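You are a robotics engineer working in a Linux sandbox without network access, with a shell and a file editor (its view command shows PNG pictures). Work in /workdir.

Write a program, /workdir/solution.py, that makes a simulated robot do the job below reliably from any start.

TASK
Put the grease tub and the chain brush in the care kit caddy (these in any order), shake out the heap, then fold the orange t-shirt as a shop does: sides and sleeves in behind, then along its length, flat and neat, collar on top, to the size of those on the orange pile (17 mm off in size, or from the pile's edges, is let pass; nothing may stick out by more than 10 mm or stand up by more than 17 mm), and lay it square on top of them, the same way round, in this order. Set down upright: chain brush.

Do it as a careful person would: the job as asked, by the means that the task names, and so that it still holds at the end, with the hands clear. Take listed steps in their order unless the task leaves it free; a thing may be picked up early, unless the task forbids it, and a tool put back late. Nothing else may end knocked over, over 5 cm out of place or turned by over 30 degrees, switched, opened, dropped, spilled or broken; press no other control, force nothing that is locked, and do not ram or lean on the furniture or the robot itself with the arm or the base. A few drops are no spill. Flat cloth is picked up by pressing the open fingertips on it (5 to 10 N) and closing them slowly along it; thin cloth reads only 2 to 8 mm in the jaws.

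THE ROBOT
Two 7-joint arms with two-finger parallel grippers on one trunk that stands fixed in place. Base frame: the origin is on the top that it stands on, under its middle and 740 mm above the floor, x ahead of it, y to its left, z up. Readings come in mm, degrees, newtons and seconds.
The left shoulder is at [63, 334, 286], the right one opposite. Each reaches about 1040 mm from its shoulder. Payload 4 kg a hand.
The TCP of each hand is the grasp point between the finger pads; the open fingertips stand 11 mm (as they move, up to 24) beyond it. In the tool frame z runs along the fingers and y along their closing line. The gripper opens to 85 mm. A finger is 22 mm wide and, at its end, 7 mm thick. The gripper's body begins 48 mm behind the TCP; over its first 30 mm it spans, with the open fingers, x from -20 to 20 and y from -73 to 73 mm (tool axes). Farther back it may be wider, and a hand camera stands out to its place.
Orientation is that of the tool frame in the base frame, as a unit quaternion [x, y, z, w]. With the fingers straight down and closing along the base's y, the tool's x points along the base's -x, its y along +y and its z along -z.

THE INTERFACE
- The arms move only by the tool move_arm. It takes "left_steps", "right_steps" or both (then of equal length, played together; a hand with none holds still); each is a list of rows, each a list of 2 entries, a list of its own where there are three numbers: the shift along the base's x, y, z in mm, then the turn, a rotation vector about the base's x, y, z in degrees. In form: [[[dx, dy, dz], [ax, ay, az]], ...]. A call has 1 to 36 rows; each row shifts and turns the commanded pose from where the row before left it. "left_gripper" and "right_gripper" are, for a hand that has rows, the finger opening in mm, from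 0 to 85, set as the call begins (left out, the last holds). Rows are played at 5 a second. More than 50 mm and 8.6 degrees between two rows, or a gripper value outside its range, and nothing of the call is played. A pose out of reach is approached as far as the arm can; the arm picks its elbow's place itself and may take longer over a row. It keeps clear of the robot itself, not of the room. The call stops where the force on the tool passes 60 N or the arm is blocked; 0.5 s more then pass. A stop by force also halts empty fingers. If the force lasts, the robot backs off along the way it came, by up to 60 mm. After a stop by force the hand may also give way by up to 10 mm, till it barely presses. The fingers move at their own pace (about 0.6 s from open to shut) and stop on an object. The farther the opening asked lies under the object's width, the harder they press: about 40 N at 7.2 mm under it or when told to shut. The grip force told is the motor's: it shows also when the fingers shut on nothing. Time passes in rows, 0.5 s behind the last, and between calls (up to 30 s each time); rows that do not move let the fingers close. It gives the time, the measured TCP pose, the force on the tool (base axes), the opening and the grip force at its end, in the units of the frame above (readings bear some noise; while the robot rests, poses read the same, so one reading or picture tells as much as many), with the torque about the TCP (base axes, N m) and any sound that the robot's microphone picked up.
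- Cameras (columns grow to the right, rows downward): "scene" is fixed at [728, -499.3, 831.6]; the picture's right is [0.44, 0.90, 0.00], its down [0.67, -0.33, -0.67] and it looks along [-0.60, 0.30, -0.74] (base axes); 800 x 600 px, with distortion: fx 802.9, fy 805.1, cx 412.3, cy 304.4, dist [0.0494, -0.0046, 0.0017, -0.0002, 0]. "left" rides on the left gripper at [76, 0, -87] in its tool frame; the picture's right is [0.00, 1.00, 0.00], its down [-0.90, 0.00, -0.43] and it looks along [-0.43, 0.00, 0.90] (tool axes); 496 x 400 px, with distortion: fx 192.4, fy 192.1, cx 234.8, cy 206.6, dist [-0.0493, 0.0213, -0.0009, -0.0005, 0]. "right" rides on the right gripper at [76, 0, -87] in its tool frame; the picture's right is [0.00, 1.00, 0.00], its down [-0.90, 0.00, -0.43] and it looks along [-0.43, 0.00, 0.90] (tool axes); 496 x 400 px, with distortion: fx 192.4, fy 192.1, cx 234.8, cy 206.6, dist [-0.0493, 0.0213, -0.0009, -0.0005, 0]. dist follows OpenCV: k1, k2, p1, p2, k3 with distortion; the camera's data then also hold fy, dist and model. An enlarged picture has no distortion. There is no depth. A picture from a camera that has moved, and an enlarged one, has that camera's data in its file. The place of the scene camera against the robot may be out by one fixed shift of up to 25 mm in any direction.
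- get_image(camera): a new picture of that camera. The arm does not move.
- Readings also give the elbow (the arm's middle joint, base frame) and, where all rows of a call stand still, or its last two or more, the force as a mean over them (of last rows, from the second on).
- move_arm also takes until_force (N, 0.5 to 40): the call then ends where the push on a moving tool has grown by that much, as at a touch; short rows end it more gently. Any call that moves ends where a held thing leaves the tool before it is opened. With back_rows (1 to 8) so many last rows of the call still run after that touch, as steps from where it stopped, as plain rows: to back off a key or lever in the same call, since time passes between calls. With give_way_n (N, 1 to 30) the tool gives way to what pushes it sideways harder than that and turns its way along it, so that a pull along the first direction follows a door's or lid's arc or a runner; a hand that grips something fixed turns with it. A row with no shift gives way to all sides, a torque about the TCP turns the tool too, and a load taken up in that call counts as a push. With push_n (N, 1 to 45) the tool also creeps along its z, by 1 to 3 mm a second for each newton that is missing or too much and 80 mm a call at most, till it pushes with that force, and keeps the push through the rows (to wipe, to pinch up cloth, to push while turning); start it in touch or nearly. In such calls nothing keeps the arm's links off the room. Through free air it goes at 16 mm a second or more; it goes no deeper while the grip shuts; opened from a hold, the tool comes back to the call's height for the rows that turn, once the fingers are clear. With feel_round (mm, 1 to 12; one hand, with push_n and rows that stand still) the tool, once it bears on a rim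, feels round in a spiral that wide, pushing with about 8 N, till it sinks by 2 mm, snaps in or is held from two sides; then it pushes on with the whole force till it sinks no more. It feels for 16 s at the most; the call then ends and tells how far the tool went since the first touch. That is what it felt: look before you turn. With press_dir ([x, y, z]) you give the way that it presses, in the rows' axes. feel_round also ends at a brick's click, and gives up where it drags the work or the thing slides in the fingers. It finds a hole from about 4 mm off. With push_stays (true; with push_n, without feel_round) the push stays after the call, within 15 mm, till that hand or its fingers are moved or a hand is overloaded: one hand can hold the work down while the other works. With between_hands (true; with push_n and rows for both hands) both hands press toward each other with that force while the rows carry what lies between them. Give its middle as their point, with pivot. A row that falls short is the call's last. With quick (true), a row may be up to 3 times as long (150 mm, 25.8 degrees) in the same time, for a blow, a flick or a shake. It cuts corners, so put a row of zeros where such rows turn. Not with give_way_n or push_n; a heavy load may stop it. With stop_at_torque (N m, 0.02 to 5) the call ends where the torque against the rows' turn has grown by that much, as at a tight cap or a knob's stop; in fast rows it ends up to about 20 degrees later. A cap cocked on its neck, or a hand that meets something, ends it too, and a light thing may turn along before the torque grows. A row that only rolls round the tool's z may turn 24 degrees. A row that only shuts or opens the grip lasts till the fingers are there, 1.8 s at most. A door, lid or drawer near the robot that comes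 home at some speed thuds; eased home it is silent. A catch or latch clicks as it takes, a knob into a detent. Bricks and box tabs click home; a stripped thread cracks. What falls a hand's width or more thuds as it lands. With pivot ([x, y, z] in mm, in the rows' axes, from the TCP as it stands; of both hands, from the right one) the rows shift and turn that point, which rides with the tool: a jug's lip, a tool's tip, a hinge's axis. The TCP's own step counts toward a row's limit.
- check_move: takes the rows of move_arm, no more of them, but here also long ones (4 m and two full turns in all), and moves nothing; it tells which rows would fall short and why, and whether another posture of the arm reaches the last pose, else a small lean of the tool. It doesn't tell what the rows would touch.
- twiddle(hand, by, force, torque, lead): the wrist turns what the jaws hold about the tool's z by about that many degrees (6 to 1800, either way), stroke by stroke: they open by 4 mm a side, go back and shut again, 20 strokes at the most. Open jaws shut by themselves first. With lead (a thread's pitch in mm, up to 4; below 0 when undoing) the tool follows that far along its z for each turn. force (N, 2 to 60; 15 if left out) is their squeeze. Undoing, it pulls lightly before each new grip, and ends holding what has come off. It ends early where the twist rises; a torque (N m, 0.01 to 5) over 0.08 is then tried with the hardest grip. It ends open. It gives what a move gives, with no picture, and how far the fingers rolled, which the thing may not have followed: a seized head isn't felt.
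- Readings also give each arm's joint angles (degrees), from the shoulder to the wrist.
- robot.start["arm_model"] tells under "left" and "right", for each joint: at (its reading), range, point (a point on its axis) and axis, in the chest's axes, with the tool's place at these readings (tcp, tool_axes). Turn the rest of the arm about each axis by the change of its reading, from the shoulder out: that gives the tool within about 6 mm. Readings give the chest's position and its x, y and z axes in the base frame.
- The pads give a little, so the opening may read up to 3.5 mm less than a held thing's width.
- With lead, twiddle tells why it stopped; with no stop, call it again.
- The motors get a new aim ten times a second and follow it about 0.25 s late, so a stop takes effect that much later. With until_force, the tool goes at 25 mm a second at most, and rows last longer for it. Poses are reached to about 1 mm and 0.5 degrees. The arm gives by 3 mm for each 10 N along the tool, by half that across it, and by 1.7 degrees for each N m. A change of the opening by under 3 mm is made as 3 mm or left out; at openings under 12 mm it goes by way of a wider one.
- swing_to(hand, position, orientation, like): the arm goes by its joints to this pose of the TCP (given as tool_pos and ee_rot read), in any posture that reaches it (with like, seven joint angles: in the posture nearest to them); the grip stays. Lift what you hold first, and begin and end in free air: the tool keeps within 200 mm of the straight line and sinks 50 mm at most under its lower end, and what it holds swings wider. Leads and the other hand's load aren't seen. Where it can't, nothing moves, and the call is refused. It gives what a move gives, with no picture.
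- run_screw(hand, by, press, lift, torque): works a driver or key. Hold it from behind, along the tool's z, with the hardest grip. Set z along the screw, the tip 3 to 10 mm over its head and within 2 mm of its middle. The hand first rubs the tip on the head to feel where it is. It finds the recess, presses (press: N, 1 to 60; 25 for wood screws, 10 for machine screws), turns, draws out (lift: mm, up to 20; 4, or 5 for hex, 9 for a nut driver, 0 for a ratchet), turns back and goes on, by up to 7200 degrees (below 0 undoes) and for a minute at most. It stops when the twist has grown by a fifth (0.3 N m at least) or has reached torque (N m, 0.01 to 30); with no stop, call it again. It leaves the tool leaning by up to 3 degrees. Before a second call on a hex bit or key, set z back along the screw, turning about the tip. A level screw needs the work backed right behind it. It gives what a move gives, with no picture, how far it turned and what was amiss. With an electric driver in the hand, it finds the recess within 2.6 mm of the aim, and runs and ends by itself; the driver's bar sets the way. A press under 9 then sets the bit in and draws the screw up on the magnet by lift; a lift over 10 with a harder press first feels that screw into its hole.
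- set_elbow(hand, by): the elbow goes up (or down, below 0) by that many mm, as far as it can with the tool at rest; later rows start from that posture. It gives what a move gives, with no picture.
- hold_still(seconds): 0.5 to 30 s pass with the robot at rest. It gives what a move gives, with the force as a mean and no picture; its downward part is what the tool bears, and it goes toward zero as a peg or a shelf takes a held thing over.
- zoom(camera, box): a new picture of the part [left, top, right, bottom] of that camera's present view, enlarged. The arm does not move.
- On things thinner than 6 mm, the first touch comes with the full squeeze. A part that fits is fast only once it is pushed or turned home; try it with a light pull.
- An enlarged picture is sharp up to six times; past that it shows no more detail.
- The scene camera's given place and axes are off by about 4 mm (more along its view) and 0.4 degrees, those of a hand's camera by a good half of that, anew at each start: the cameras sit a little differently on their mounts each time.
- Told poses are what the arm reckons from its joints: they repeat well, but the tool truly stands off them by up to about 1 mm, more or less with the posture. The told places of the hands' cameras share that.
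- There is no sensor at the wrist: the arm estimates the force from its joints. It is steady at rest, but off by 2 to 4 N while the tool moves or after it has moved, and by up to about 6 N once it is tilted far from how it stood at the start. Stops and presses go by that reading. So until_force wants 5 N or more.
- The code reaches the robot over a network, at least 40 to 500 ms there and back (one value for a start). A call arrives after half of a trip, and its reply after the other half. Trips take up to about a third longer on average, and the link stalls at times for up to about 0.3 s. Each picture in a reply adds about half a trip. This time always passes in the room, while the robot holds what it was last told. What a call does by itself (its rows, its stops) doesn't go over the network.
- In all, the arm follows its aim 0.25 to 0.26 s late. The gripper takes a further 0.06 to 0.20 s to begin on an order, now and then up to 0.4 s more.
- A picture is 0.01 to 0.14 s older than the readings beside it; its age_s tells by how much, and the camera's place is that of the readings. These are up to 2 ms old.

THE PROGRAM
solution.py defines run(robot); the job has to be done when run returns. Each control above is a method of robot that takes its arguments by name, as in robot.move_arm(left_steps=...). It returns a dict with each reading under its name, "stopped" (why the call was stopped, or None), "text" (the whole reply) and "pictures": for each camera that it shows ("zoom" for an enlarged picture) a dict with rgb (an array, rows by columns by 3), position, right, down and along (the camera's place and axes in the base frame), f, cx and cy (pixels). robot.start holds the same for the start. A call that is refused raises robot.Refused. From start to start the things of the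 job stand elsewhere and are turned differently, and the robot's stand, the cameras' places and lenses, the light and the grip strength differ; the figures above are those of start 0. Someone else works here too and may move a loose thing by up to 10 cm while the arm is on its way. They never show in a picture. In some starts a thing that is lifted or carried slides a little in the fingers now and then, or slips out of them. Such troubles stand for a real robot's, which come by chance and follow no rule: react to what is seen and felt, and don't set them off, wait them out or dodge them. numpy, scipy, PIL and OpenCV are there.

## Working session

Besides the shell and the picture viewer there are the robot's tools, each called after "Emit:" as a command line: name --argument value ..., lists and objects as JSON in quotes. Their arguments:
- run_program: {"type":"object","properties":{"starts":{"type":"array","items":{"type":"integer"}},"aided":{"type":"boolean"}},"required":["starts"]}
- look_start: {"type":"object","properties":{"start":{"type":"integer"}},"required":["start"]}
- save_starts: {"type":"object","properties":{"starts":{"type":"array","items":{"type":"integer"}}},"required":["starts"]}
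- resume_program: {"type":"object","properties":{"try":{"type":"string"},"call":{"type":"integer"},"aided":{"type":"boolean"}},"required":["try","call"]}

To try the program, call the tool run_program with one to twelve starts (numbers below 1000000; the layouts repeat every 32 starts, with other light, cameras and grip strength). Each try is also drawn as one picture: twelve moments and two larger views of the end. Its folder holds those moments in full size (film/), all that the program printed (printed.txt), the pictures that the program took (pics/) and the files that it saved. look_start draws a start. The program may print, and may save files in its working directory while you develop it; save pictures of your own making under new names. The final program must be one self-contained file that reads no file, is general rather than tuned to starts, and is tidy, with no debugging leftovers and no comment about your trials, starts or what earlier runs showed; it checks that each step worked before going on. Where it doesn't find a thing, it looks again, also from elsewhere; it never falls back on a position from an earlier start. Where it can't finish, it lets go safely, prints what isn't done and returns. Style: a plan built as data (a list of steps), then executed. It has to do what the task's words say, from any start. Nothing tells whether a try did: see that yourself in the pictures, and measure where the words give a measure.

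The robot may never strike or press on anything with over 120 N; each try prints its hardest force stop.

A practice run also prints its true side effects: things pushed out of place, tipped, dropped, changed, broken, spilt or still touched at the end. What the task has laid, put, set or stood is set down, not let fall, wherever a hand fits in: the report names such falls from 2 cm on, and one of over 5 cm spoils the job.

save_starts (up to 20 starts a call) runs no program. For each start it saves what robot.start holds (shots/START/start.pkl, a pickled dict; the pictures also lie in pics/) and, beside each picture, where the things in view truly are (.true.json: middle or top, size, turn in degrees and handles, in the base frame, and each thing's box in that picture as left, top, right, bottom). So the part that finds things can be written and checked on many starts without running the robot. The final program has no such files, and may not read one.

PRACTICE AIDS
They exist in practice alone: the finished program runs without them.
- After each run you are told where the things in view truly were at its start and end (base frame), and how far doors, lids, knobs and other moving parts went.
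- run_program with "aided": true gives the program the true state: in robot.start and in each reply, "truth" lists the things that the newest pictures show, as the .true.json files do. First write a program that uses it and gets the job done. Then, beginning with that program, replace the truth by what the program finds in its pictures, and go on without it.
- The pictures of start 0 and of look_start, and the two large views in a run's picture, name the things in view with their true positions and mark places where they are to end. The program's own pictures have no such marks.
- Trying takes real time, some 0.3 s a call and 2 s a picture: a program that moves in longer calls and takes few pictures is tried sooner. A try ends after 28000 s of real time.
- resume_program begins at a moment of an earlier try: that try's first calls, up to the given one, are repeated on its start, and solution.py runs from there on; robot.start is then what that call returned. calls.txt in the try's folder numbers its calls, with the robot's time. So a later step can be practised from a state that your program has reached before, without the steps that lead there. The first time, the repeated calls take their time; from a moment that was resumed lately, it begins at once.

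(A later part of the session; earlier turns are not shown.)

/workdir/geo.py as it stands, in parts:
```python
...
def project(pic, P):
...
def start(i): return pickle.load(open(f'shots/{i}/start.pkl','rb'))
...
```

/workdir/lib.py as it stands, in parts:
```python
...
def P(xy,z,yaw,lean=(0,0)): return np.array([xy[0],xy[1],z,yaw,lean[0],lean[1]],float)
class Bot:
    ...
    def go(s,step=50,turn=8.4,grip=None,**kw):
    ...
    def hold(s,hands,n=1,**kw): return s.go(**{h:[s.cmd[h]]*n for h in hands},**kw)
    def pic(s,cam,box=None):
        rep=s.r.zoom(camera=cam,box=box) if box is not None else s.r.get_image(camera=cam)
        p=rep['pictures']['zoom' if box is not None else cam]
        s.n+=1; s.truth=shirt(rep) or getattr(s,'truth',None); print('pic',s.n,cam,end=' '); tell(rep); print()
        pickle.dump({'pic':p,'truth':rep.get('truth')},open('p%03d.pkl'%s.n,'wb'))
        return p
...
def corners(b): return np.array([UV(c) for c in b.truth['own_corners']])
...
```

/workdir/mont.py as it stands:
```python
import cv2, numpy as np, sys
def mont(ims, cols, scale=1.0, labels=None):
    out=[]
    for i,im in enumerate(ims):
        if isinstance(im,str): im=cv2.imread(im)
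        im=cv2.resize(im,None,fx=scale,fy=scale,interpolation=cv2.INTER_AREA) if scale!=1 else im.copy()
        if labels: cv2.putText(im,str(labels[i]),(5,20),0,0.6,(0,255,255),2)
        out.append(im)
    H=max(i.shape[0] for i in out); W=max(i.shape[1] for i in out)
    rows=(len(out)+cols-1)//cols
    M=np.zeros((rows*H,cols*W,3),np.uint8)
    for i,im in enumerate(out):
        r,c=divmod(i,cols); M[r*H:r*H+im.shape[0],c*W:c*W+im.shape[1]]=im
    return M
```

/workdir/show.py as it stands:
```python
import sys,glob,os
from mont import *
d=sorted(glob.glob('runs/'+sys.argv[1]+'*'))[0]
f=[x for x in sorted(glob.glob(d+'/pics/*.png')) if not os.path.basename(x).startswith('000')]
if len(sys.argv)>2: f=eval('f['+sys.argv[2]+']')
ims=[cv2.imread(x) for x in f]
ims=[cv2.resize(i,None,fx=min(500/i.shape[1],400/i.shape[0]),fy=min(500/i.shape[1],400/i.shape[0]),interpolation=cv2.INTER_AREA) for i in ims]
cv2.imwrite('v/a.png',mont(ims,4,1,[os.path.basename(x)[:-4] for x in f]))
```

Emit:
resume_program --try "runs/007_start0" --call 26 --aided true

```text
start 0: the program ran to its end; ended at 41 s after 4 calls; force stops 0; side effects: club tee is still touched; picture: runs/008_start0/film.png
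truly, at the start (base frame, mm): grease tub middle [244.0, -254.0, 19.0], turned -53.0 degrees; care kit caddy top [268.0, -436.0, 4.0], turned -45.0 degrees; chain brush middle [182.0, -317.0, 18.0], turned -50.0 degrees; orange t-shirt middle [267.0, 55.0, 22.0], its own corners (two of the hem, then the upper outer ends) [[224.0, 89.0, 3.0], [274.0, 54.0, 2.0], [227.0, -3.0, 1.0], [350.0, 146.0, 2.0]], the middle of its top edge [320.0, 30.0, 2.0], 22% lying open; yellow polishing cloth middle [482.0, -190.0, 16.0], its own corners [[506.0, -205.0, 1.0], [440.0, -266.0, 1.0], [548.0, -249.0, 48.0], [583.0, -112.0, 1.0]], 27% lying open; care kit caddy middle [299.0, -405.0, 11.0], turned -45.0 degrees; wash bottle middle [329.0, -170.0, 49.0], turned -45.0 degrees; oil bottle middle [285.0, -214.0, 44.0], turned -45.0 degrees; bottle cap middle [142.0, -357.0, 10.0], turned -45.0 degrees; bottle cap middle [108.0, -391.0, 10.0], turned -45.0 degrees
truly, at the end (base frame, mm): grease tub middle [244.0, -254.0, 19.0], turned -53.0 degrees; care kit caddy top [268.0, -436.0, 4.0], turned -45.0 degrees; chain brush middle [182.0, -317.0, 18.0], turned -50.0 degrees; orange t-shirt middle [259.0, -14.0, 49.0], its own corners (two of the hem, then the upper outer ends) [[253.0, 161.0, 2.0], [257.0, -26.0, 3.0], [235.0, -188.0, 211.0], [316.0, 77.0, 1.0]], the middle of its top edge [271.0, -99.0, 2.0], 30% lying open; oil bottle middle [285.0, -214.0, 44.0], turned -45.0 degrees; wash bottle middle [329.0, -170.0, 49.0], turned -45.0 degrees; bottle cap middle [142.0, -357.0, 10.0], turned -45.0 degrees; care kit caddy middle [299.0, -405.0, 11.0], turned -45.0 degrees; yellow polishing cloth middle [482.0, -190.0, 16.0], its own corners [[506.0, -205.0, 1.0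], [440.0, -266.0, 1.0], [548.0, -249.0, 48.0], [583.0, -112.0, 1.0]], 27% lying open; bottle cap middle [108.0, -391.0, 10.0], turned -45.0 degrees
l 16 rows real 15 t 40.0 [49.9, 319.5, 250.4, -89.7, -0.2, 0.1] err 0.6 [0.0, -0.5, 0.3] 85.1 None {} [32, -4, -2, 122, 0, 63, 100]
r 16 rows real 15 t 40.0 [289.6, 49.9, 229.9, -60.1, 0.0, 0.3] err 0.5 [1.0, 0.4, 0.8] 3.6 None {} [58, -4, 15, 126, 1, 58, -148]
pic 1 left   shirt [[65, 293, 2], [200, 163, 3], [299, 33, 210], [169, 278, 1]] neck [262. 122.   2.] open 0.3 top 219.0
pic 2 scene   shirt [[65, 293, 2], [200, 163, 3], [299, 33, 210], [169, 278, 1]] neck [262. 122.   3.] open 0.3 top 219.0
pic 3 left   shirt [[65, 293, 2], [200, 163, 3], [299, 33, 210], [169, 278, 1]] neck [262. 122.   2.] open 0.3 top 219.0
```

```bash
cd /workdir; python3 show.py 008 -4:
```

```text
(no output)
```

View /workdir/v/a.png

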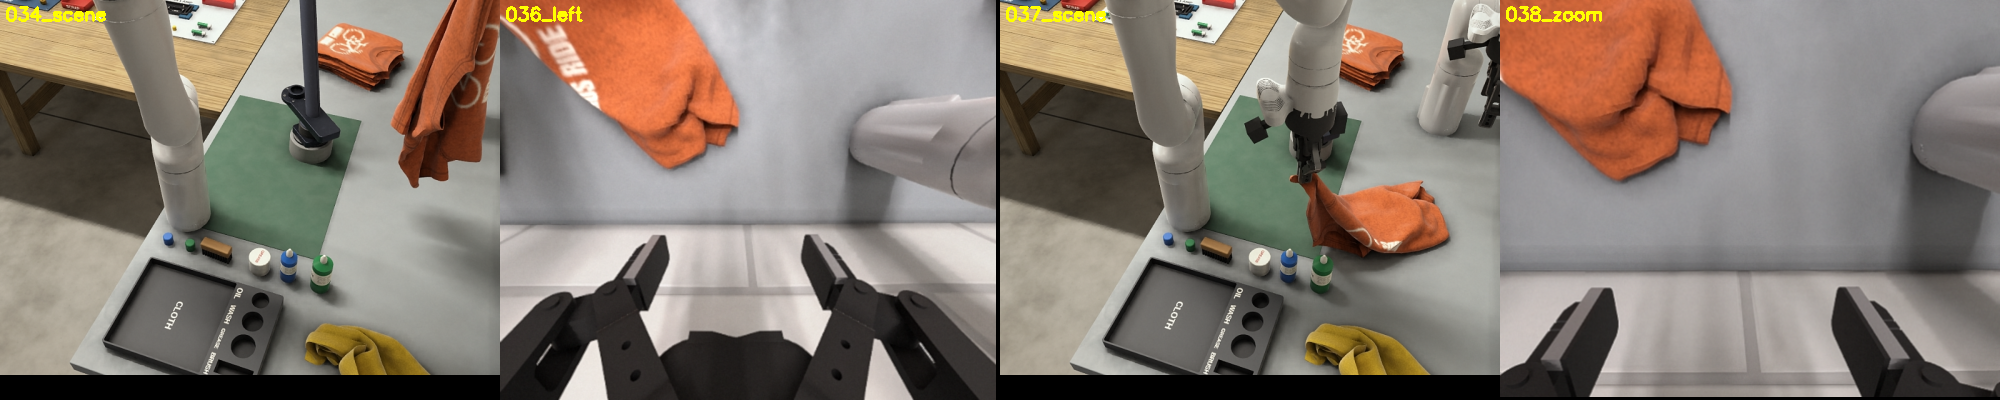

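```bash
cd /workdir; cat >> lib.py <<'E'
def pinch(b,spots,opening=40,z=23.5):
    b.go(**{h:[P(xy,70,y),P(xy,36,y),P(xy,z,y)] for h,(xy,y) in spots.items()},grip=opening,step=[50,50,7])
    b.hold(list(spots),n=2,grip=0)
E
cat > ex.py <<'E'
def run(robot):
    b=Bot(robot)
    R=b.cmd['right'][3]; L=b.cmd['left'][3]
    b.go(left=[P((-20,350),420,L),P((-20,350),420,L),P((20,340),300,L),P((50,320),250,-90)],right=[P((130,270),560,R,(-10,25)),P((130,270),465,R,(-10,15)),P((210,150),330,R),P((290,50),230,R)],step=[50,30,40,40])
    b.pic('left')
    c=corners(b)[0]; g=c[:2]+np.array([8,-10])
    pinch(b,{'left':(g,-55)})
    b.pic('left')
    b.go(left=[P((60,280),200,-55),P((-60,200),400,0)],right=[P((300,100),330,-30),P((340,200),400,0)])
    b.pic('scene')
    for u in (350,360,370,380):
        r=b.go(right=[P((u,200),400,0)]*2)
        print(r['left_force'])
        if np.linalg.norm(r['right_force'])>5: break
    b.pic('scene')
    qL,qR=b.cmd['left'].copy(),b.cmd['right'].copy(); print(qR-qL)
    def at(q,v,z): return P((q[0],v),z,q[3])
    b.go(left=[at(qL,290,330),at(qL,290,280),at(qL,190,170),at(qL,130,120)],right=[at(qR,290,330),at(qR,290,280),at(qR,190,170),at(qR,130,150)],step=30)
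    b.pic('scene'); b.pic('left'); b.pic('right')
E
cat lib.py ex.py > solution.py
```

```text
(no output)
```

Emit:
resume_program --try "runs/007_start0" --call 26 --aided true

```text
start 0: the program ran to its end; ended at 60 s after 16 calls; force stops 0; side effects: club tee is still touched; picture: runs/009_start0/film.png
truly, at the start (base frame, mm): grease tub middle [244.0, -254.0, 19.0], turned -53.0 degrees; care kit caddy top [268.0, -436.0, 4.0], turned -45.0 degrees; chain brush middle [182.0, -317.0, 18.0], turned -50.0 degrees; orange t-shirt middle [267.0, 55.0, 22.0], its own corners (two of the hem, then the upper outer ends) [[224.0, 89.0, 3.0], [274.0, 54.0, 2.0], [227.0, -3.0, 1.0], [350.0, 146.0, 2.0]], the middle of its top edge [320.0, 30.0, 2.0], 22% lying open; yellow polishing cloth middle [482.0, -190.0, 16.0], its own corners [[506.0, -205.0, 1.0], [440.0, -266.0, 1.0], [548.0, -249.0, 48.0], [583.0, -112.0, 1.0]], 27% lying open; care kit caddy middle [299.0, -405.0, 11.0], turned -45.0 degrees; wash bottle middle [329.0, -170.0, 49.0], turned -45.0 degrees; oil bottle middle [285.0, -214.0, 44.0], turned -45.0 degrees; bottle cap middle [142.0, -357.0, 10.0], turned -45.0 degrees; bottle cap middle [108.0, -391.0, 10.0], turned -45.0 degrees
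truly, at the end (base frame, mm): grease tub middle [244.0, -254.0, 19.0], turned -53.0 degrees; care kit caddy top [268.0, -436.0, 4.0], turned -45.0 degrees; chain brush middle [182.0, -317.0, 18.0], turned -50.0 degrees; orange t-shirt middle [255.0, 16.0, 33.0], its own corners (two of the hem, then the upper outer ends) [[39.0, 144.0, 102.0], [265.0, 90.0, 2.0], [374.0, -190.0, 130.0], [287.0, 195.0, 1.0]], the middle of its top edge [397.0, -18.0, 2.0], 46% lying open; wash bottle middle [329.0, -170.0, 49.0], turned -45.0 degrees; oil bottle middle [285.0, -214.0, 44.0], turned -45.0 degrees; yellow polishing cloth middle [482.0, -190.0, 16.0], its own corners [[506.0, -205.0, 1.0], [440.0, -266.0, 1.0], [548.0, -249.0, 48.0], [583.0, -112.0, 1.0]], 27% lying open; care kit caddy middle [299.0, -405.0, 11.0], turned -45.0 degrees; bottle cap middle [142.0, -357.0, 10.0], turned -45.0 degrees; folded orange t-shirt middle [-243.0, 289.0, 52.0], turned -61.0 degrees; folded orange t-shirt middle [-231.0, 289.0, 31.0], turned -60.0 degrees; folded orange t-shirt middle [-241.0, 292.0, 10.0], turned -63.0 degrees; bottle cap middle [108.0, -391.0, 10.0], turned -45.0 degrees
 0.1] err 1.0 [-0.1, -0.2, 0.3] 85.1 None {} [32, -4, -2, 122, 0, 63, 100]
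r 16 rows real 19 t 40.0 [290.3, 49.8, 230.0, -60.0, -0.4, 0.3] err 0.4 [0.1, 0.3, 1.2] 3.6 None {} [58, -4, 16, 126, 1, 58, -147]
pic 1 left   shirt [[65, 293, 2], [170, 146, 1], [300, 34, 211], [170, 276, 1]] neck [255. 107.   2.] open 0.32 top 219.0
l  8 rows real 10 t 42.4 [73.3, 282.3, 25.1, -55.0, -0.2, 0.0] err 1.7 [1.6, 0.2, 4.1] 40.1 40 {} [43, 31, -1, 140, 3, 9, 54]
l  2 rows real 26 t 48.2 [72.7, 281.9, 26.5, -55.0, -0.1, -0.2] err 3.2 [-1.1, 0.6, 9.1] 3.6 0 {} [42, 31, -2, 140, 3, 9, 54]
pic 2 left   shirt [[65, 294, 8], [170, 146, 1], [300, 34, 211], [170, 276, 1]] neck [255. 107.   2.] open 0.31 top 219.0
l 11 rows real 18 t 51.2 [-60.4, 199.8, 399.9, 0.2, 0.4, -0.2] err 0.4 [-0.1, -0.5, -0.2] 3.2 None {} [36, -25, -18, 106, -8, 98, -8]
r 11 rows real 18 t 51.2 [339.1, 200.4, 399.8, -0.2, -0.1, -0.0] err 1.0 [-2.3, -0.6, -1.0] 3.6 None {} [56, 12, 27, 77, -5, 92, -75]
pic 3 scene   shirt [[-75, 201, 382], [104, 183, 135], [359, 200, 380], [40, 228, 59]] neck [264. 204. 158.] open 0.22 top 393.0
r  2 rows real 4 t 52.4 [349.7, 199.8, 399.7, -0.3, -0.1, -0.1] err 0.5 [-1.1, 0.9, -0.6] 3.6 None {} [55, 12, 27, 77, -5, 92, -74]
[0.1, -0.6, -0.2]
r  2 rows real 3 t 53.4 [359.6, 200.6, 399.1, -0.3, -0.1, -0.1] err 1.2 [0.6, -0.3, 1.1] 3.6 None {} [54, 12, 28, 77, -6, 92, -72]
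[0.1, -0.5, -0.3]
r  2 rows real 3 t 54.4 [369.6, 200.2, 399.9, -0.3, -0.1, -0.1] err 0.4 [0.2, -1.0, 1.2] 3.6 None {} [52, 12, 28, 76, -6, 93, -70]
[0.0, -0.5, -0.3]
r  2 rows real 3 t 55.4 [379.7, 199.8, 399.9, -0.3, -0.1, -0.1] err 0.3 [-1.2, -0.1, 0.8] 3.6 None {} [51, 13, 28, 76, -6, 93, -69]
[0.1, -0.5, -0.3]
pic 4 scene   shirt [[-75, 201, 382], [127, 177, 149], [398, 200, 380], [64, 228, 69]] neck [290. 202. 162.] open 0.22 top 393.0
[440.   0.   0.   0.   0.   0.]
l 14 rows real 15 t 59.1 [-60.0, 129.8, 119.9, 0.1, -0.3, 0.2] err 0.3 [0.3, -0.3, -0.7] 3.2 None {} [58, 9, -38, 144, 11, 30, -60]
r 14 rows real 15 t 59.1 [379.6, 130.1, 149.9, -0.3, -0.1, -0.0] err 0.4 [1.0, 0.1, 2.1] 3.6 None {} [48, 18, 27, 121, -12, 44, -59]
pic 5 scene   shirt [[-74, 129, 102], [124, 251, 2], [399, 130, 130], [65, 341, 1]] neck [293. 268.   2.] open 0.46 top 140.0
pic 6 left   shirt [[-74, 129, 102], [124, 251, 2], [399, 130, 130], [65, 341, 1]] neck [293. 268.   2.] open 0.46 top 140.0
pic 7 right   shirt [[-74, 129, 102], [124, 251, 2], [399, 130, 130], [65, 341, 1]] neck [293. 268.   2.] open 0.46 top 140.0
```

```bash
cd /workdir; python3 show.py 009 -8:
```

```text
(no output)
```

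View /workdir/v/a.png

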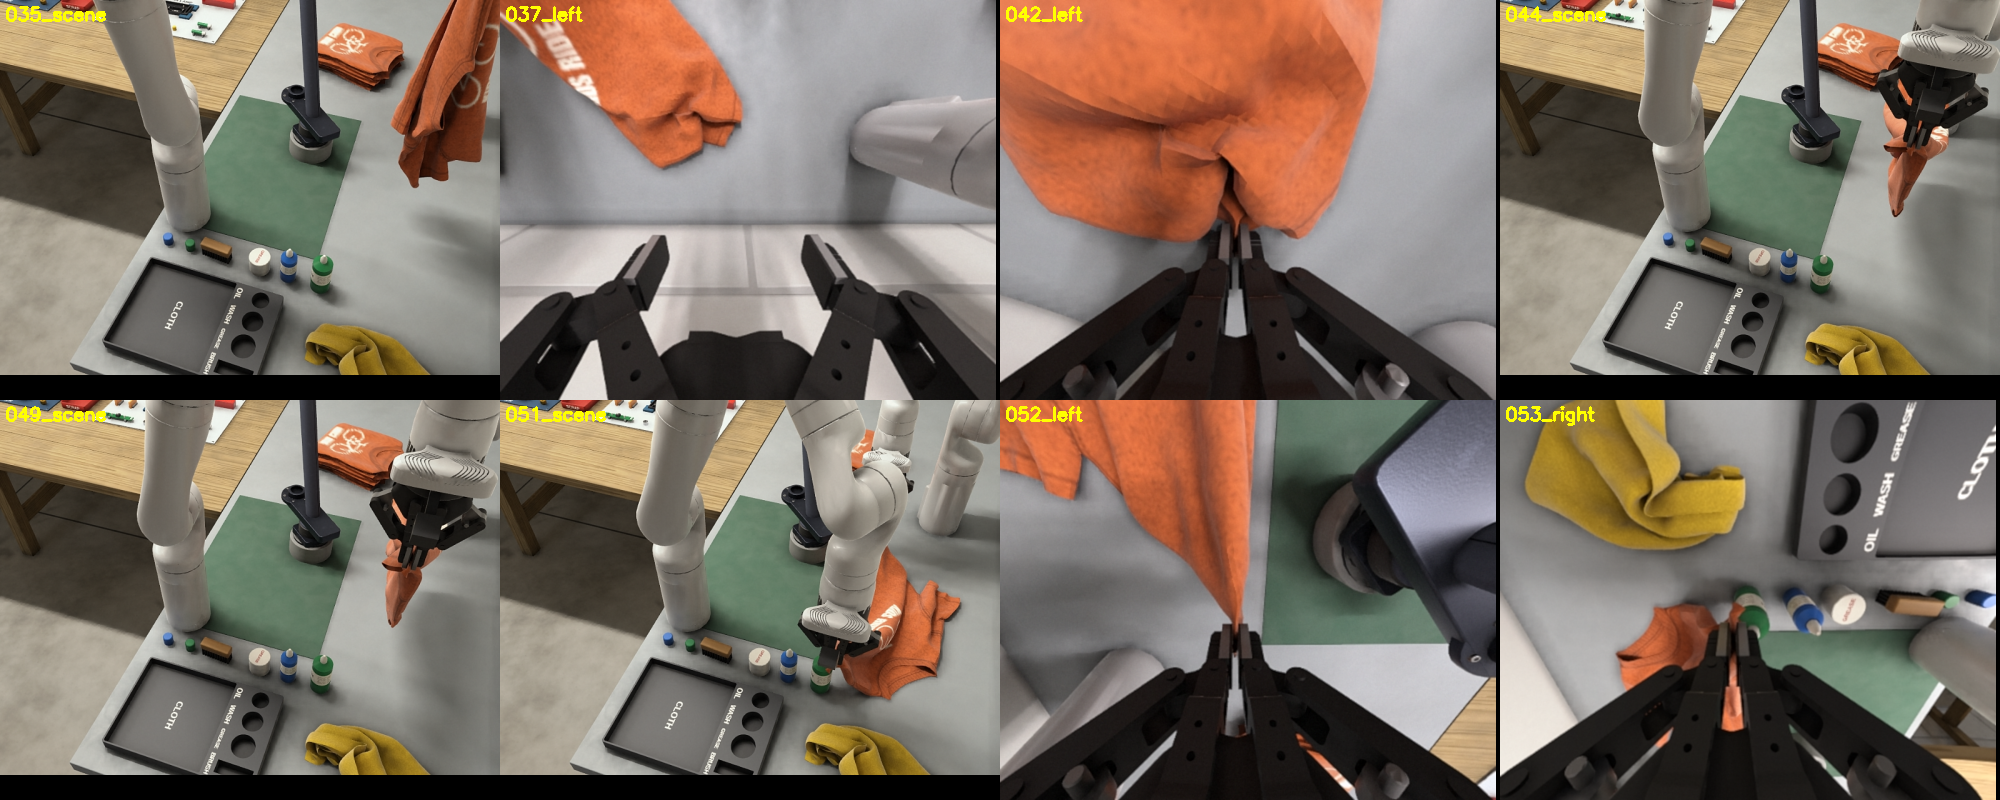

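```bash
cd /workdir; python3 -c "
import pickle,glob
for f in sorted(glob.glob('runs/009*/p*.pkl')):
    for t in pickle.load(open(f,'rb'))['truth']:
        if 'fold' in t['name'] or 'pile' in t['name']: print(f,t)
"; grep -l folded shots/*/pics/*.true.json; tail -4 runs/009*/calls.txt
cat > ex.py <<'E'
def run(robot):
    b=Bot(robot)
    b.hold(['left'],n=2,grip=60)
    b.go(left=[P((-40,150),200,0),P((65,320),200,-70)],right=[P((350,190),150,0)])
    b.pic('left')
    c=corners(b)[3]; g=c[:2]+np.array([10,-12])
    pinch(b,{'left':(g,-50)})
    b.pic('left')
    b.go(left=[P((60,280),200,-50),P((-60,220),450,0)],right=[P((330,200),330,0),P((360,220),450,0)])
    for u in (380,395,410,425):
        r=b.go(right=[P((u,220),450,0)]*2)
        b.pic('scene')
        if r['right_force'][0]-r['right_force'][1]<-5: break
E
cat lib.py ex.py > solution.py
```

```text
runs/009_start0/p005.pkl {'name': 'folded orange t-shirt', 'centre': [-243.0, 289.0, 52.0], 'size': [189.0, 229.0, 21.0], 'yaw': -61.0, 'tilt': 0, 'foot_top_z': [42.0, 62.0]}
runs/009_start0/p005.pkl {'name': 'folded orange t-shirt', 'centre': [-231.0, 289.0, 31.0], 'size': [189.0, 229.0, 21.0], 'yaw': -60.0, 'tilt': 0, 'foot_top_z': [18.0, 43.0]}
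runs/009_start0/p005.pkl {'name': 'folded orange t-shirt', 'centre': [-241.0, 292.0, 10.0], 'size': [189.0, 229.0, 21.0], 'yaw': -63.0, 'tilt': 0, 'foot_top_z': [-2.0, 22.0]}
runs/009_start0/p006.pkl {'name': 'folded orange t-shirt', 'centre': [-243.0, 289.0, 52.0], 'size': [189.0, 229.0, 21.0], 'yaw': -61.0, 'tilt': 0, 'foot_top_z': [42.0, 62.0]}
runs/009_start0/p006.pkl {'name': 'folded orange t-shirt', 'centre': [-231.0, 289.0, 31.0], 'size': [189.0, 229.0, 21.0], 'yaw': -60.0, 'tilt': 0, 'foot_top_z': [18.0, 43.0]}
runs/009_start0/p006.pkl {'name': 'folded orange t-shirt', 'centre': [-241.0, 292.0, 10.0], 'size': [189.0, 229.0, 21.0], 'yaw': -63.0, 'tilt': 0, 'foot_top_z': [-2.0, 22.0]}
runs/009_start0/p007.pkl {'name': 'folded orange t-shirt', 'centre': [-243.0, 289.0, 52.0], 'size': [189.0, 229.0, 21.0], 'yaw': -61.0, 'tilt': 0, 'foot_top_z': [42.0, 62.0]}
runs/009_start0/p007.pkl {'name': 'folded orange t-shirt', 'centre': [-231.0, 289.0, 31.0], 'size': [189.0, 229.0, 21.0], 'yaw': -60.0, 'tilt': 0, 'foot_top_z': [18.0, 43.0]}
runs/009_start0/p007.pkl {'name': 'folded orange t-shirt', 'centre': [-241.0, 292.0, 10.0], 'size': [189.0, 229.0, 21.0], 'yaw': -63.0, 'tilt': 0, 'foot_top_z': [-2.0, 22.0]}
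39 59.1 s move_arm
40 59.3 s get_image
41 59.4 s get_image
42 59.6 s get_image
```

Emit:
resume_program --try "runs/009_start0" --call 42 --aided true

```text
start 0: the program ran to its end; ended at 76 s after 15 calls; force stops 0; side effects: club tee is still touched; picture: runs/010_start0/film.png
truly, at the start (base frame, mm): grease tub middle [244.0, -254.0, 19.0], turned -53.0 degrees; care kit caddy top [268.0, -436.0, 4.0], turned -45.0 degrees; chain brush middle [182.0, -317.0, 18.0], turned -50.0 degrees; orange t-shirt middle [267.0, 55.0, 22.0], its own corners (two of the hem, then the upper outer ends) [[224.0, 89.0, 3.0], [274.0, 54.0, 2.0], [227.0, -3.0, 1.0], [350.0, 146.0, 2.0]], the middle of its top edge [320.0, 30.0, 2.0], 22% lying open; yellow polishing cloth middle [482.0, -190.0, 16.0], its own corners [[506.0, -205.0, 1.0], [440.0, -266.0, 1.0], [548.0, -249.0, 48.0], [583.0, -112.0, 1.0]], 27% lying open; care kit caddy middle [299.0, -405.0, 11.0], turned -45.0 degrees; wash bottle middle [329.0, -170.0, 49.0], turned -45.0 degrees; oil bottle middle [285.0, -214.0, 44.0], turned -45.0 degrees; bottle cap middle [142.0, -357.0, 10.0], turned -45.0 degrees; bottle cap middle [108.0, -391.0, 10.0], turned -45.0 degrees
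truly, at the end (base frame, mm): grease tub middle [244.0, -254.0, 19.0], turned -53.0 degrees; care kit caddy top [268.0, -436.0, 4.0], turned -45.0 degrees; chain brush middle [182.0, -317.0, 18.0], turned -50.0 degrees; orange t-shirt middle [285.0, 23.0, 331.0], its own corners (two of the hem, then the upper outer ends) [[159.0, 122.0, 126.0], [386.0, -70.0, 126.0], [470.0, -158.0, 430.0], [103.0, 209.0, 430.0]], the middle of its top edge [304.0, 45.0, 368.0], 16% lying open; wash bottle middle [329.0, -170.0, 49.0], turned -45.0 degrees; yellow polishing cloth middle [482.0, -190.0, 16.0], its own corners [[506.0, -205.0, 1.0], [440.0, -266.0, 1.0], [548.0, -249.0, 48.0], [583.0, -112.0, 1.0]], 27% lying open
l  2 rows real 7 t 61.3 [-60.0, 130.0, 120.3, 0.1, -0.1, 0.1] err 0.1 [0.4, -0.3, -0.6] 60.0 60 {} [58, 9, -38, 144, 10, 30, -60]
l 11 rows real 13 t 64.6 [65.4, 320.1, 200.1, -70.0, -0.2, 0.2] err 0.4 [0.4, -0.5, -1.0] 60.0 None {} [26, 2, -10, 126, 1, 52, 79]
r 11 rows real 13 t 64.6 [350.0, 189.9, 150.0, 0.1, -0.1, -0.0] err 0.1 [-0.1, -0.4, -1.6] 3.6 None {} [53, 23, 25, 112, -13, 48, -65]
pic 1 left   shirt [[-75, 100, 3], [124, 250, 2], [368, 190, 130], [65, 341, 1]] neck [293. 268.   2.] open 0.45 top 140.0
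l  6 rows real 8 t 66.6 [75.3, 328.7, 24.8, -49.9, -0.1, -0.5] err 1.3 [-0.5, -0.4, 3.3] 40.1 40 {} [31, 32, -3, 139, 6, 10, 56]
l  2 rows real 7 t 68.0 [75.0, 328.1, 26.4, -49.9, -0.4, -0.4] err 3.0 [-1.9, 0.2, 7.3] 3.2 0 {} [31, 31, -3, 139, 6, 10, 56]
pic 2 left   shirt [[-75, 100, 3], [125, 251, 2], [368, 190, 130], [66, 340, 7]] neck [295. 268.   2.] open 0.44 top 140.0
l 11 rows real 14 t 71.0 [-60.2, 219.5, 449.5, -0.1, -0.0, -0.3] err 0.8 [0.7, -0.9, -1.7] 3.2 None {} [29, -24, -16, 96, -7, 107, -1]
r 11 rows real 14 t 71.0 [360.7, 220.0, 449.8, 0.1, -0.1, -0.1] err 0.7 [-0.7, 0.2, -1.2] 3.6 None {} [53, 16, 30, 63, -8, 103, -70]
r  2 rows real 5 t 72.0 [379.8, 220.4, 449.2, 0.1, -0.1, -0.1] err 0.9 [-0.6, 1.5, 0.3] 3.6 None {} [50, 17, 31, 62, -9, 103, -68]
pic 3 scene   shirt [[4, 199, 109], [301, 228, 113], [399, 221, 430], [-76, 221, 430]] neck [160. 277. 349.] open 0.23 top 442.0
r  2 rows real 4 t 73.2 [395.1, 220.8, 449.9, 0.2, 0.2, 0.1] err 0.8 [-2.5, 0.1, 0.8] 3.6 None {} [48, 18, 31, 61, -9, 104, -66]
pic 4 scene   shirt [[12, 200, 114], [309, 228, 117], [414, 221, 431], [-76, 221, 430]] neck [168. 244. 345.] open 0.15 top 442.0
r  2 rows real 4 t 74.3 [410.8, 220.4, 449.7, 0.1, 0.2, 0.1] err 0.9 [-1.6, 1.7, 0.6] 3.6 None {} [46, 18, 32, 60, -10, 104, -63]
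pic 5 scene   shirt [[19, 199, 120], [316, 224, 121], [430, 221, 430], [-76, 220, 430]] neck [175. 249. 359.] open 0.16 top 442.0
r  2 rows real 5 t 75.5 [424.9, 220.4, 449.6, 0.2, 0.2, 0.1] err 0.6 [-1.3, 2.7, 0.7] 3.6 None {} [44, 19, 32, 59, -10, 104, -61]
pic 6 scene   shirt [[26, 199, 126], [322, 223, 126], [444, 221, 430], [-75, 221, 430]] neck [182. 247. 369.] open 0.16 top 443.0
```

```bash
cd /workdir; python3 show.py 010 -8:
```

```text
(no output)
```

View /workdir/v/a.png

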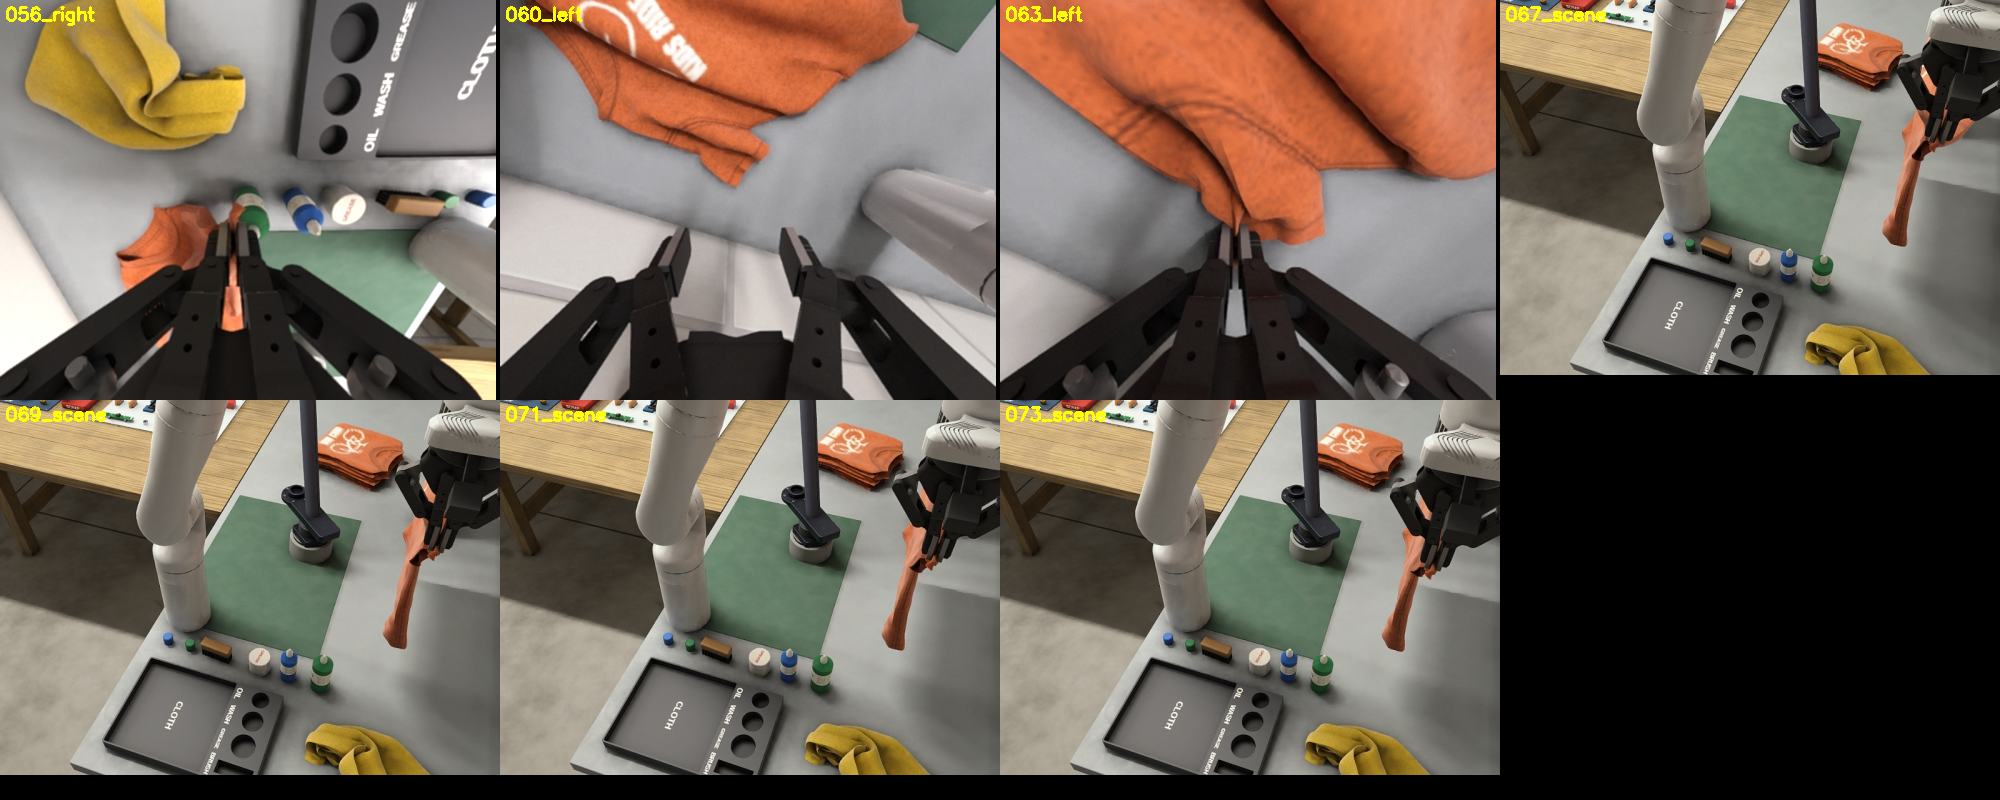

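```bash
cd /workdir; tail -2 runs/010*/calls.txt
cat > ex.py <<'E'
def run(robot):
    b=Bot(robot)
    b.go(left=[P((-150,300),450,0),P((-170,370),400,0),P((-170,375),335,0),P((-170,250),200,0,(0,10)),P((-175,130),70,0,(0,20)),P((-175,95),35,0,(0,20))],
         right=[P((335,300),450,0),P((315,370),400,0),P((315,375),335,0),P((312,250),200,0),P((305,140),90,0),P((295,110),35,0)],step=[40,30,20,30,30,20])
    b.pic('scene')
    b.hold(['left','right'],n=2,grip=40)
    b.go(left=[P((-170,95),150,0,(0,20)),P((-60,230),380,0)],right=[P((295,110),150,0),P((330,100),380,0)])
    b.pic('scene'); b.pic('left'); b.pic('right')
    b.go(left=[P((100,300),430,-90,(0,10))],right=[P((450,-50),380,0)])
    b.pic('left'); b.pic('left',[90,0,400,250]); b.pic('scene')
    b.go(left=[P((-100,250),400,-130,(0,-30))],right=[P((330,50),300,0,(-30,0))])
    b.pic('left'); b.pic('right')
E
cat lib.py ex.py > solution.py
```

```text
56 75.5 s move_arm
57 75.6 s get_image
```

Emit:
resume_program --try "runs/010_start0" --call 57 --aided true

```text
start 0: the program ran to its end; ended at 91 s after 14 calls; force stops 1, the hardest at 67 N; side effects: none; picture: runs/011_start0/film.png
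truly, at the start (base frame, mm): grease tub middle [244.0, -254.0, 19.0], turned -53.0 degrees; care kit caddy top [268.0, -436.0, 4.0], turned -45.0 degrees; chain brush middle [182.0, -317.0, 18.0], turned -50.0 degrees; orange t-shirt middle [267.0, 55.0, 22.0], its own corners (two of the hem, then the upper outer ends) [[224.0, 89.0, 3.0], [274.0, 54.0, 2.0], [227.0, -3.0, 1.0], [350.0, 146.0, 2.0]], the middle of its top edge [320.0, 30.0, 2.0], 22% lying open; yellow polishing cloth middle [482.0, -190.0, 16.0], its own corners [[506.0, -205.0, 1.0], [440.0, -266.0, 1.0], [548.0, -249.0, 48.0], [583.0, -112.0, 1.0]], 27% lying open; care kit caddy middle [299.0, -405.0, 11.0], turned -45.0 degrees; wash bottle middle [329.0, -170.0, 49.0], turned -45.0 degrees; oil bottle middle [285.0, -214.0, 44.0], turned -45.0 degrees; bottle cap middle [142.0, -357.0, 10.0], turned -45.0 degrees; bottle cap middle [108.0, -391.0, 10.0], turned -45.0 degrees
truly, at the end (base frame, mm): grease tub middle [244.0, -254.0, 19.0], turned -53.0 degrees; care kit caddy top [268.0, -436.0, 4.0], turned -45.0 degrees; chain brush middle [182.0, -317.0, 18.0], turned -50.0 degrees; orange t-shirt middle [330.0, 160.0, 18.0], its own corners (two of the hem, then the upper outer ends) [[193.0, 307.0, 10.0], [395.0, 110.0, 2.0], [522.0, -20.0, 6.0], [223.0, 340.0, 10.0]], the middle of its top edge [392.0, 190.0, 2.0], 32% lying open; oil bottle middle [285.0, -214.0, 44.0], turned -45.0 degrees; wash bottle middle [329.0, -170.0, 49.0], turned -45.0 degrees; care kit caddy middle [299.0, -405.0, 11.0], turned -45.0 degrees; bottle cap middle [142.0, -357.0, 10.0], turned -45.0 degrees; yellow polishing cloth middle [482.0, -190.0, 16.0], its own corners [[506.0, -205.0, 1.0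], [440.0, -266.0, 1.0], [548.0, -249.0, 48.0], [583.0, -112.0, 1.0]], 27% lying open; bottle cap middle [108.0, -391.0, 10.0], turned -45.0 degrees
[-187, 348, 284]] neck [ 71. 371. 218.] open 0.17 top 296.0
l  2 rows real 8 t 82.3 [-169.4, 352.7, 305.4, -0.2, 0.2, 2.6] err 7.0 [13.7, 10.2, 1.8] 38.0 40 {} [-6, -37, 6, 128, 5, 86, 56]
r  2 rows real 8 t 82.3 [314.5, 339.1, 296.5, 0.2, 0.0, 0.0] err 1.7 [0.8, 1.3, 1.0] 39.5 40 {} [56, 33, 29, 66, -15, 84, -74]
   > stops so far: 1, the hardest at 67 N
   > stopped in row 2 (left hand): the force on the tool passed its limit at 67 N (the readings are from after the stop); the commanded pose is now the measured one
l 12 rows real 3 t 83.3 [-169.1, 353.8, 309.2, -0.7, 0.8, 5.6] err 179.6 [4.3, 3.9, 2.7] 39.1 None {} [-7, -39, 4, 128, 5, 86, 55]
r 12 rows real 3 t 83.3 [312.8, 318.6, 282.8, 0.2, 0.0, -0.1] err 239.9 [-1.1, -0.4, 1.8] 39.5 None {} [58, 30, 29, 73, -14, 80, -74]
pic 2 scene   shirt [[-81, 354, 10], [202, 357, 2], [383, 355, 6], [-83, 398, 10]] neck [143. 412.   2.] open 0.32 top 56.0
pic 3 left   shirt [[-81, 354, 10], [202, 357, 2], [383, 355, 6], [-83, 398, 10]] neck [143. 412.   2.] open 0.32 top 56.0
pic 4 right   shirt [[-81, 354, 10], [202, 357, 2], [383, 355, 6], [-83, 398, 10]] neck [143. 412.   2.] open 0.32 top 56.0
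   > stops so far: 1, the hardest at 67 N
l 11 rows real 2 t 87.4 [100.7, 296.4, 429.3, -90.0, 0.7, 10.4] err 3.7 [0.1, 0.4, -0.7] 34.8 None {} [20, -3, -29, 87, 9, 95, 86]
r 11 rows real 2 t 87.4 [449.3, -48.1, 381.4, 0.2, 0.0, 0.0] err 2.5 [1.7, -0.8, 0.8] 39.5 None {} [51, -19, 38, 104, 11, 91, -59]
pic 5 left   shirt [[-81, 354, 10], [202, 357, 2], [383, 355, 6], [-83, 398, 10]] neck [143. 412.   2.] open 0.32 top 56.0
pic 6 left   shirt [[-81, 354, 10], [202, 357, 2], [383, 355, 6], [-83, 398, 10]] neck [143. 412.   2.] open 0.32 top 56.0
pic 7 scene   shirt [[-81, 354, 10], [202, 357, 2], [383, 355, 6], [-83, 398, 10]] neck [143. 412.   2.] open 0.32 top 56.0
   > the left forearm leant on something, up to 49 N
   > hardest press of base, trunk or arm so far: 49 N
   > stops so far: 1, the hardest at 67 N
l  7 rows real 2 t 90.7 [-100.8, 244.6, 400.5, -130.5, 0.8, -29.7] err 5.5 [0.3, 0.2, -0.7] 34.8 None {} [38, -28, 23, 114, -17, 104, 154]
r  7 rows real 2 t 90.7 [330.1, 50.8, 301.4, -0.2, -30.0, 0.3] err 1.6 [0.7, -0.4, 2.9] 39.5 None {} [51, 5, 51, 112, -24, 88, -38]
pic 8 left   shirt [[-81, 354, 10], [202, 357, 2], [383, 355, 6], [-83, 398, 10]] neck [143. 412.   2.] open 0.32 top 56.0
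pic 9 right   shirt [[-81, 354, 10], [202, 357, 2], [383, 355, 6], [-83, 398, 10]] neck [143. 412.   2.] open 0.32 top 56.0
```

```bash
cd /workdir; python3 show.py 011 -9:
```

```text
(no output)
```

View /workdir/v/a.png

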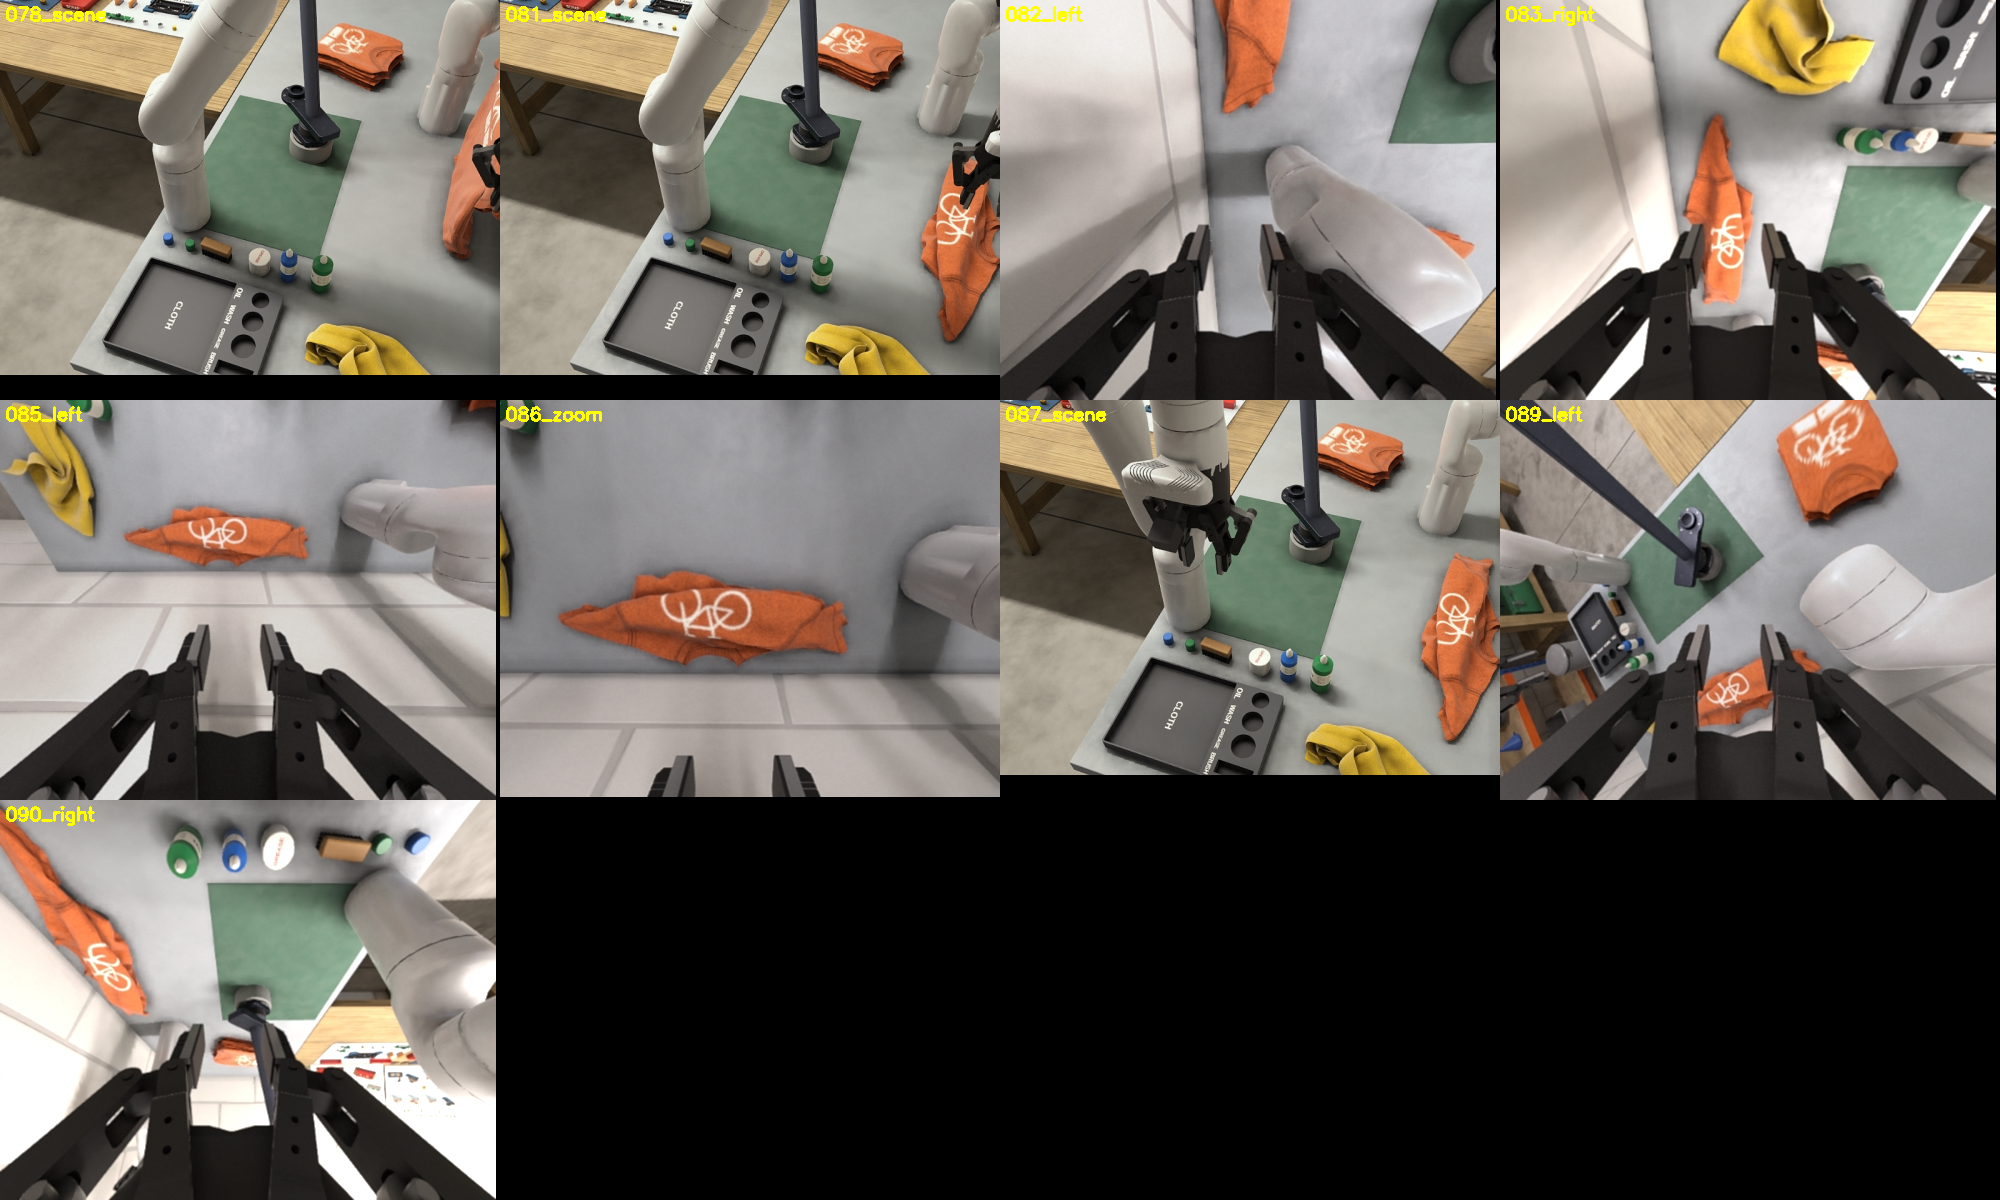

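```bash
cd /workdir; cat > post.py <<'E'
from geo import *; from mont import *
from scipy.optimize import least_squares
# pole centre pixels from scene pictures
obs=[]
for i in range(32):
    p=start(i)['pictures']['scene']; im=p['rgb'].astype(float)
    g=cv2.GaussianBlur(im,(0,0),1)
    m=(g[...,2]>g[...,0]*1.15)&(g.max(2)<110)&(g.max(2)>35)&(g[...,2]>g[...,1]*1.12)
    m=cv2.morphologyEx(m.astype(np.uint8),cv2.MORPH_OPEN,np.ones((5,5)))
    n,lab,st,_=cv2.connectedComponentsWithStats(m)
    c=[k for k in range(1,n) if st[k,3]>80 and st[k,1]<10]
    if not c: continue
    k=max(c,key=lambda k:st[k,4])
    for r in range(10,int(st[k,3]*.7),20):
        x=np.nonzero(lab[r]==k)[0]
        if len(x)>5: obs.append((p,x.mean(),r,len(x)))
print(len(obs))
def res(a):
    o=[]
    for p,x,y,w in obs:
        z=np.linspace(100,900,200); L=np.stack([a[0]+a[2]*(z-100),a[1]+a[3]*(z-100),z],1)
        px=project(p,L); o.append(np.interp(y,px[::-1,1],px[::-1,0])-x)
    return np.array(o)
r=least_squares(res,[0,0,-.2,0],loss='soft_l1'); print(r.x,np.median(abs(r.fun)))
ims=[]
for i in (24,25,30,0):
    p=start(i)['pictures']['scene']; im=p['rgb'][:,:,::-1].copy(); a=r.x
    for z in range(100,900,100):
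        c=project(p,[a[0]+a[2]*(z-100),a[1]+a[3]*(z-100),z]).astype(int); cv2.circle(im,tuple(c),3,(0,255,255),-1); cv2.putText(im,str(z),tuple(c),0,.4,(0,255,0))
    for z in (0,45):
      for t in np.arange(0,6.3,.2):
        c=project(p,[48*np.cos(t),48*np.sin(t),z]).astype(int); cv2.circle(im,tuple(c),1,(0,0,255),-1)
    for x in range(-140,100,20):
        c=project(p,[x,0,120]).astype(int); cv2.circle(im,tuple(c),2,(255,0,255) if x%100 else (255,255,255),-1)
    ims.append(im)
cv2.imwrite('v/a.png',mont(ims,2))
E
python3 post.py; grep -E "^(l|r|   >)" runs/011*/printed.txt | head -8
```

```text
22
[-6.37419721  7.65198661 -0.248771   -0.01186257] 0.26173645634167997
   > left hand out of reach, approached as far as the arm can: row 13 (row 13: the arm would meet the robot's body; short by 9.0 mm and 0.0 degrees)
l 28 rows real 21 t 80.7 [-170.4, 346.2, 303.0, 0.1, -0.1, 2.4] err 367.4 [1.6, -2.0, 0.4] 3.2 None {} [-7, -38, 5, 129, 4, 87, 55]
r 28 rows real 21 t 80.7 [313.3, 338.6, 295.8, 0.2, 0.0, 0.0] err 347.3 [1.5, 2.4, 1.6] 3.6 None {} [56, 33, 29, 67, -15, 84, -74]
l  2 rows real 8 t 82.3 [-169.4, 352.7, 305.4, -0.2, 0.2, 2.6] err 7.0 [13.7, 10.2, 1.8] 38.0 40 {} [-6, -37, 6, 128, 5, 86, 56]
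r  2 rows real 8 t 82.3 [314.5, 339.1, 296.5, 0.2, 0.0, 0.0] err 1.7 [0.8, 1.3, 1.0] 39.5 40 {} [56, 33, 29, 66, -15, 84, -74]
   > stops so far: 1, the hardest at 67 N
   > stopped in row 2 (left hand): the force on the tool passed its limit at 67 N (the readings are from after the stop); the commanded pose is now the measured one
l 12 rows real 3 t 83.3 [-169.1, 353.8, 309.2, -0.7, 0.8, 5.6] err 179.6 [4.3, 3.9, 2.7] 39.1 None {} [-7, -39, 4, 128, 5, 86, 55]
```

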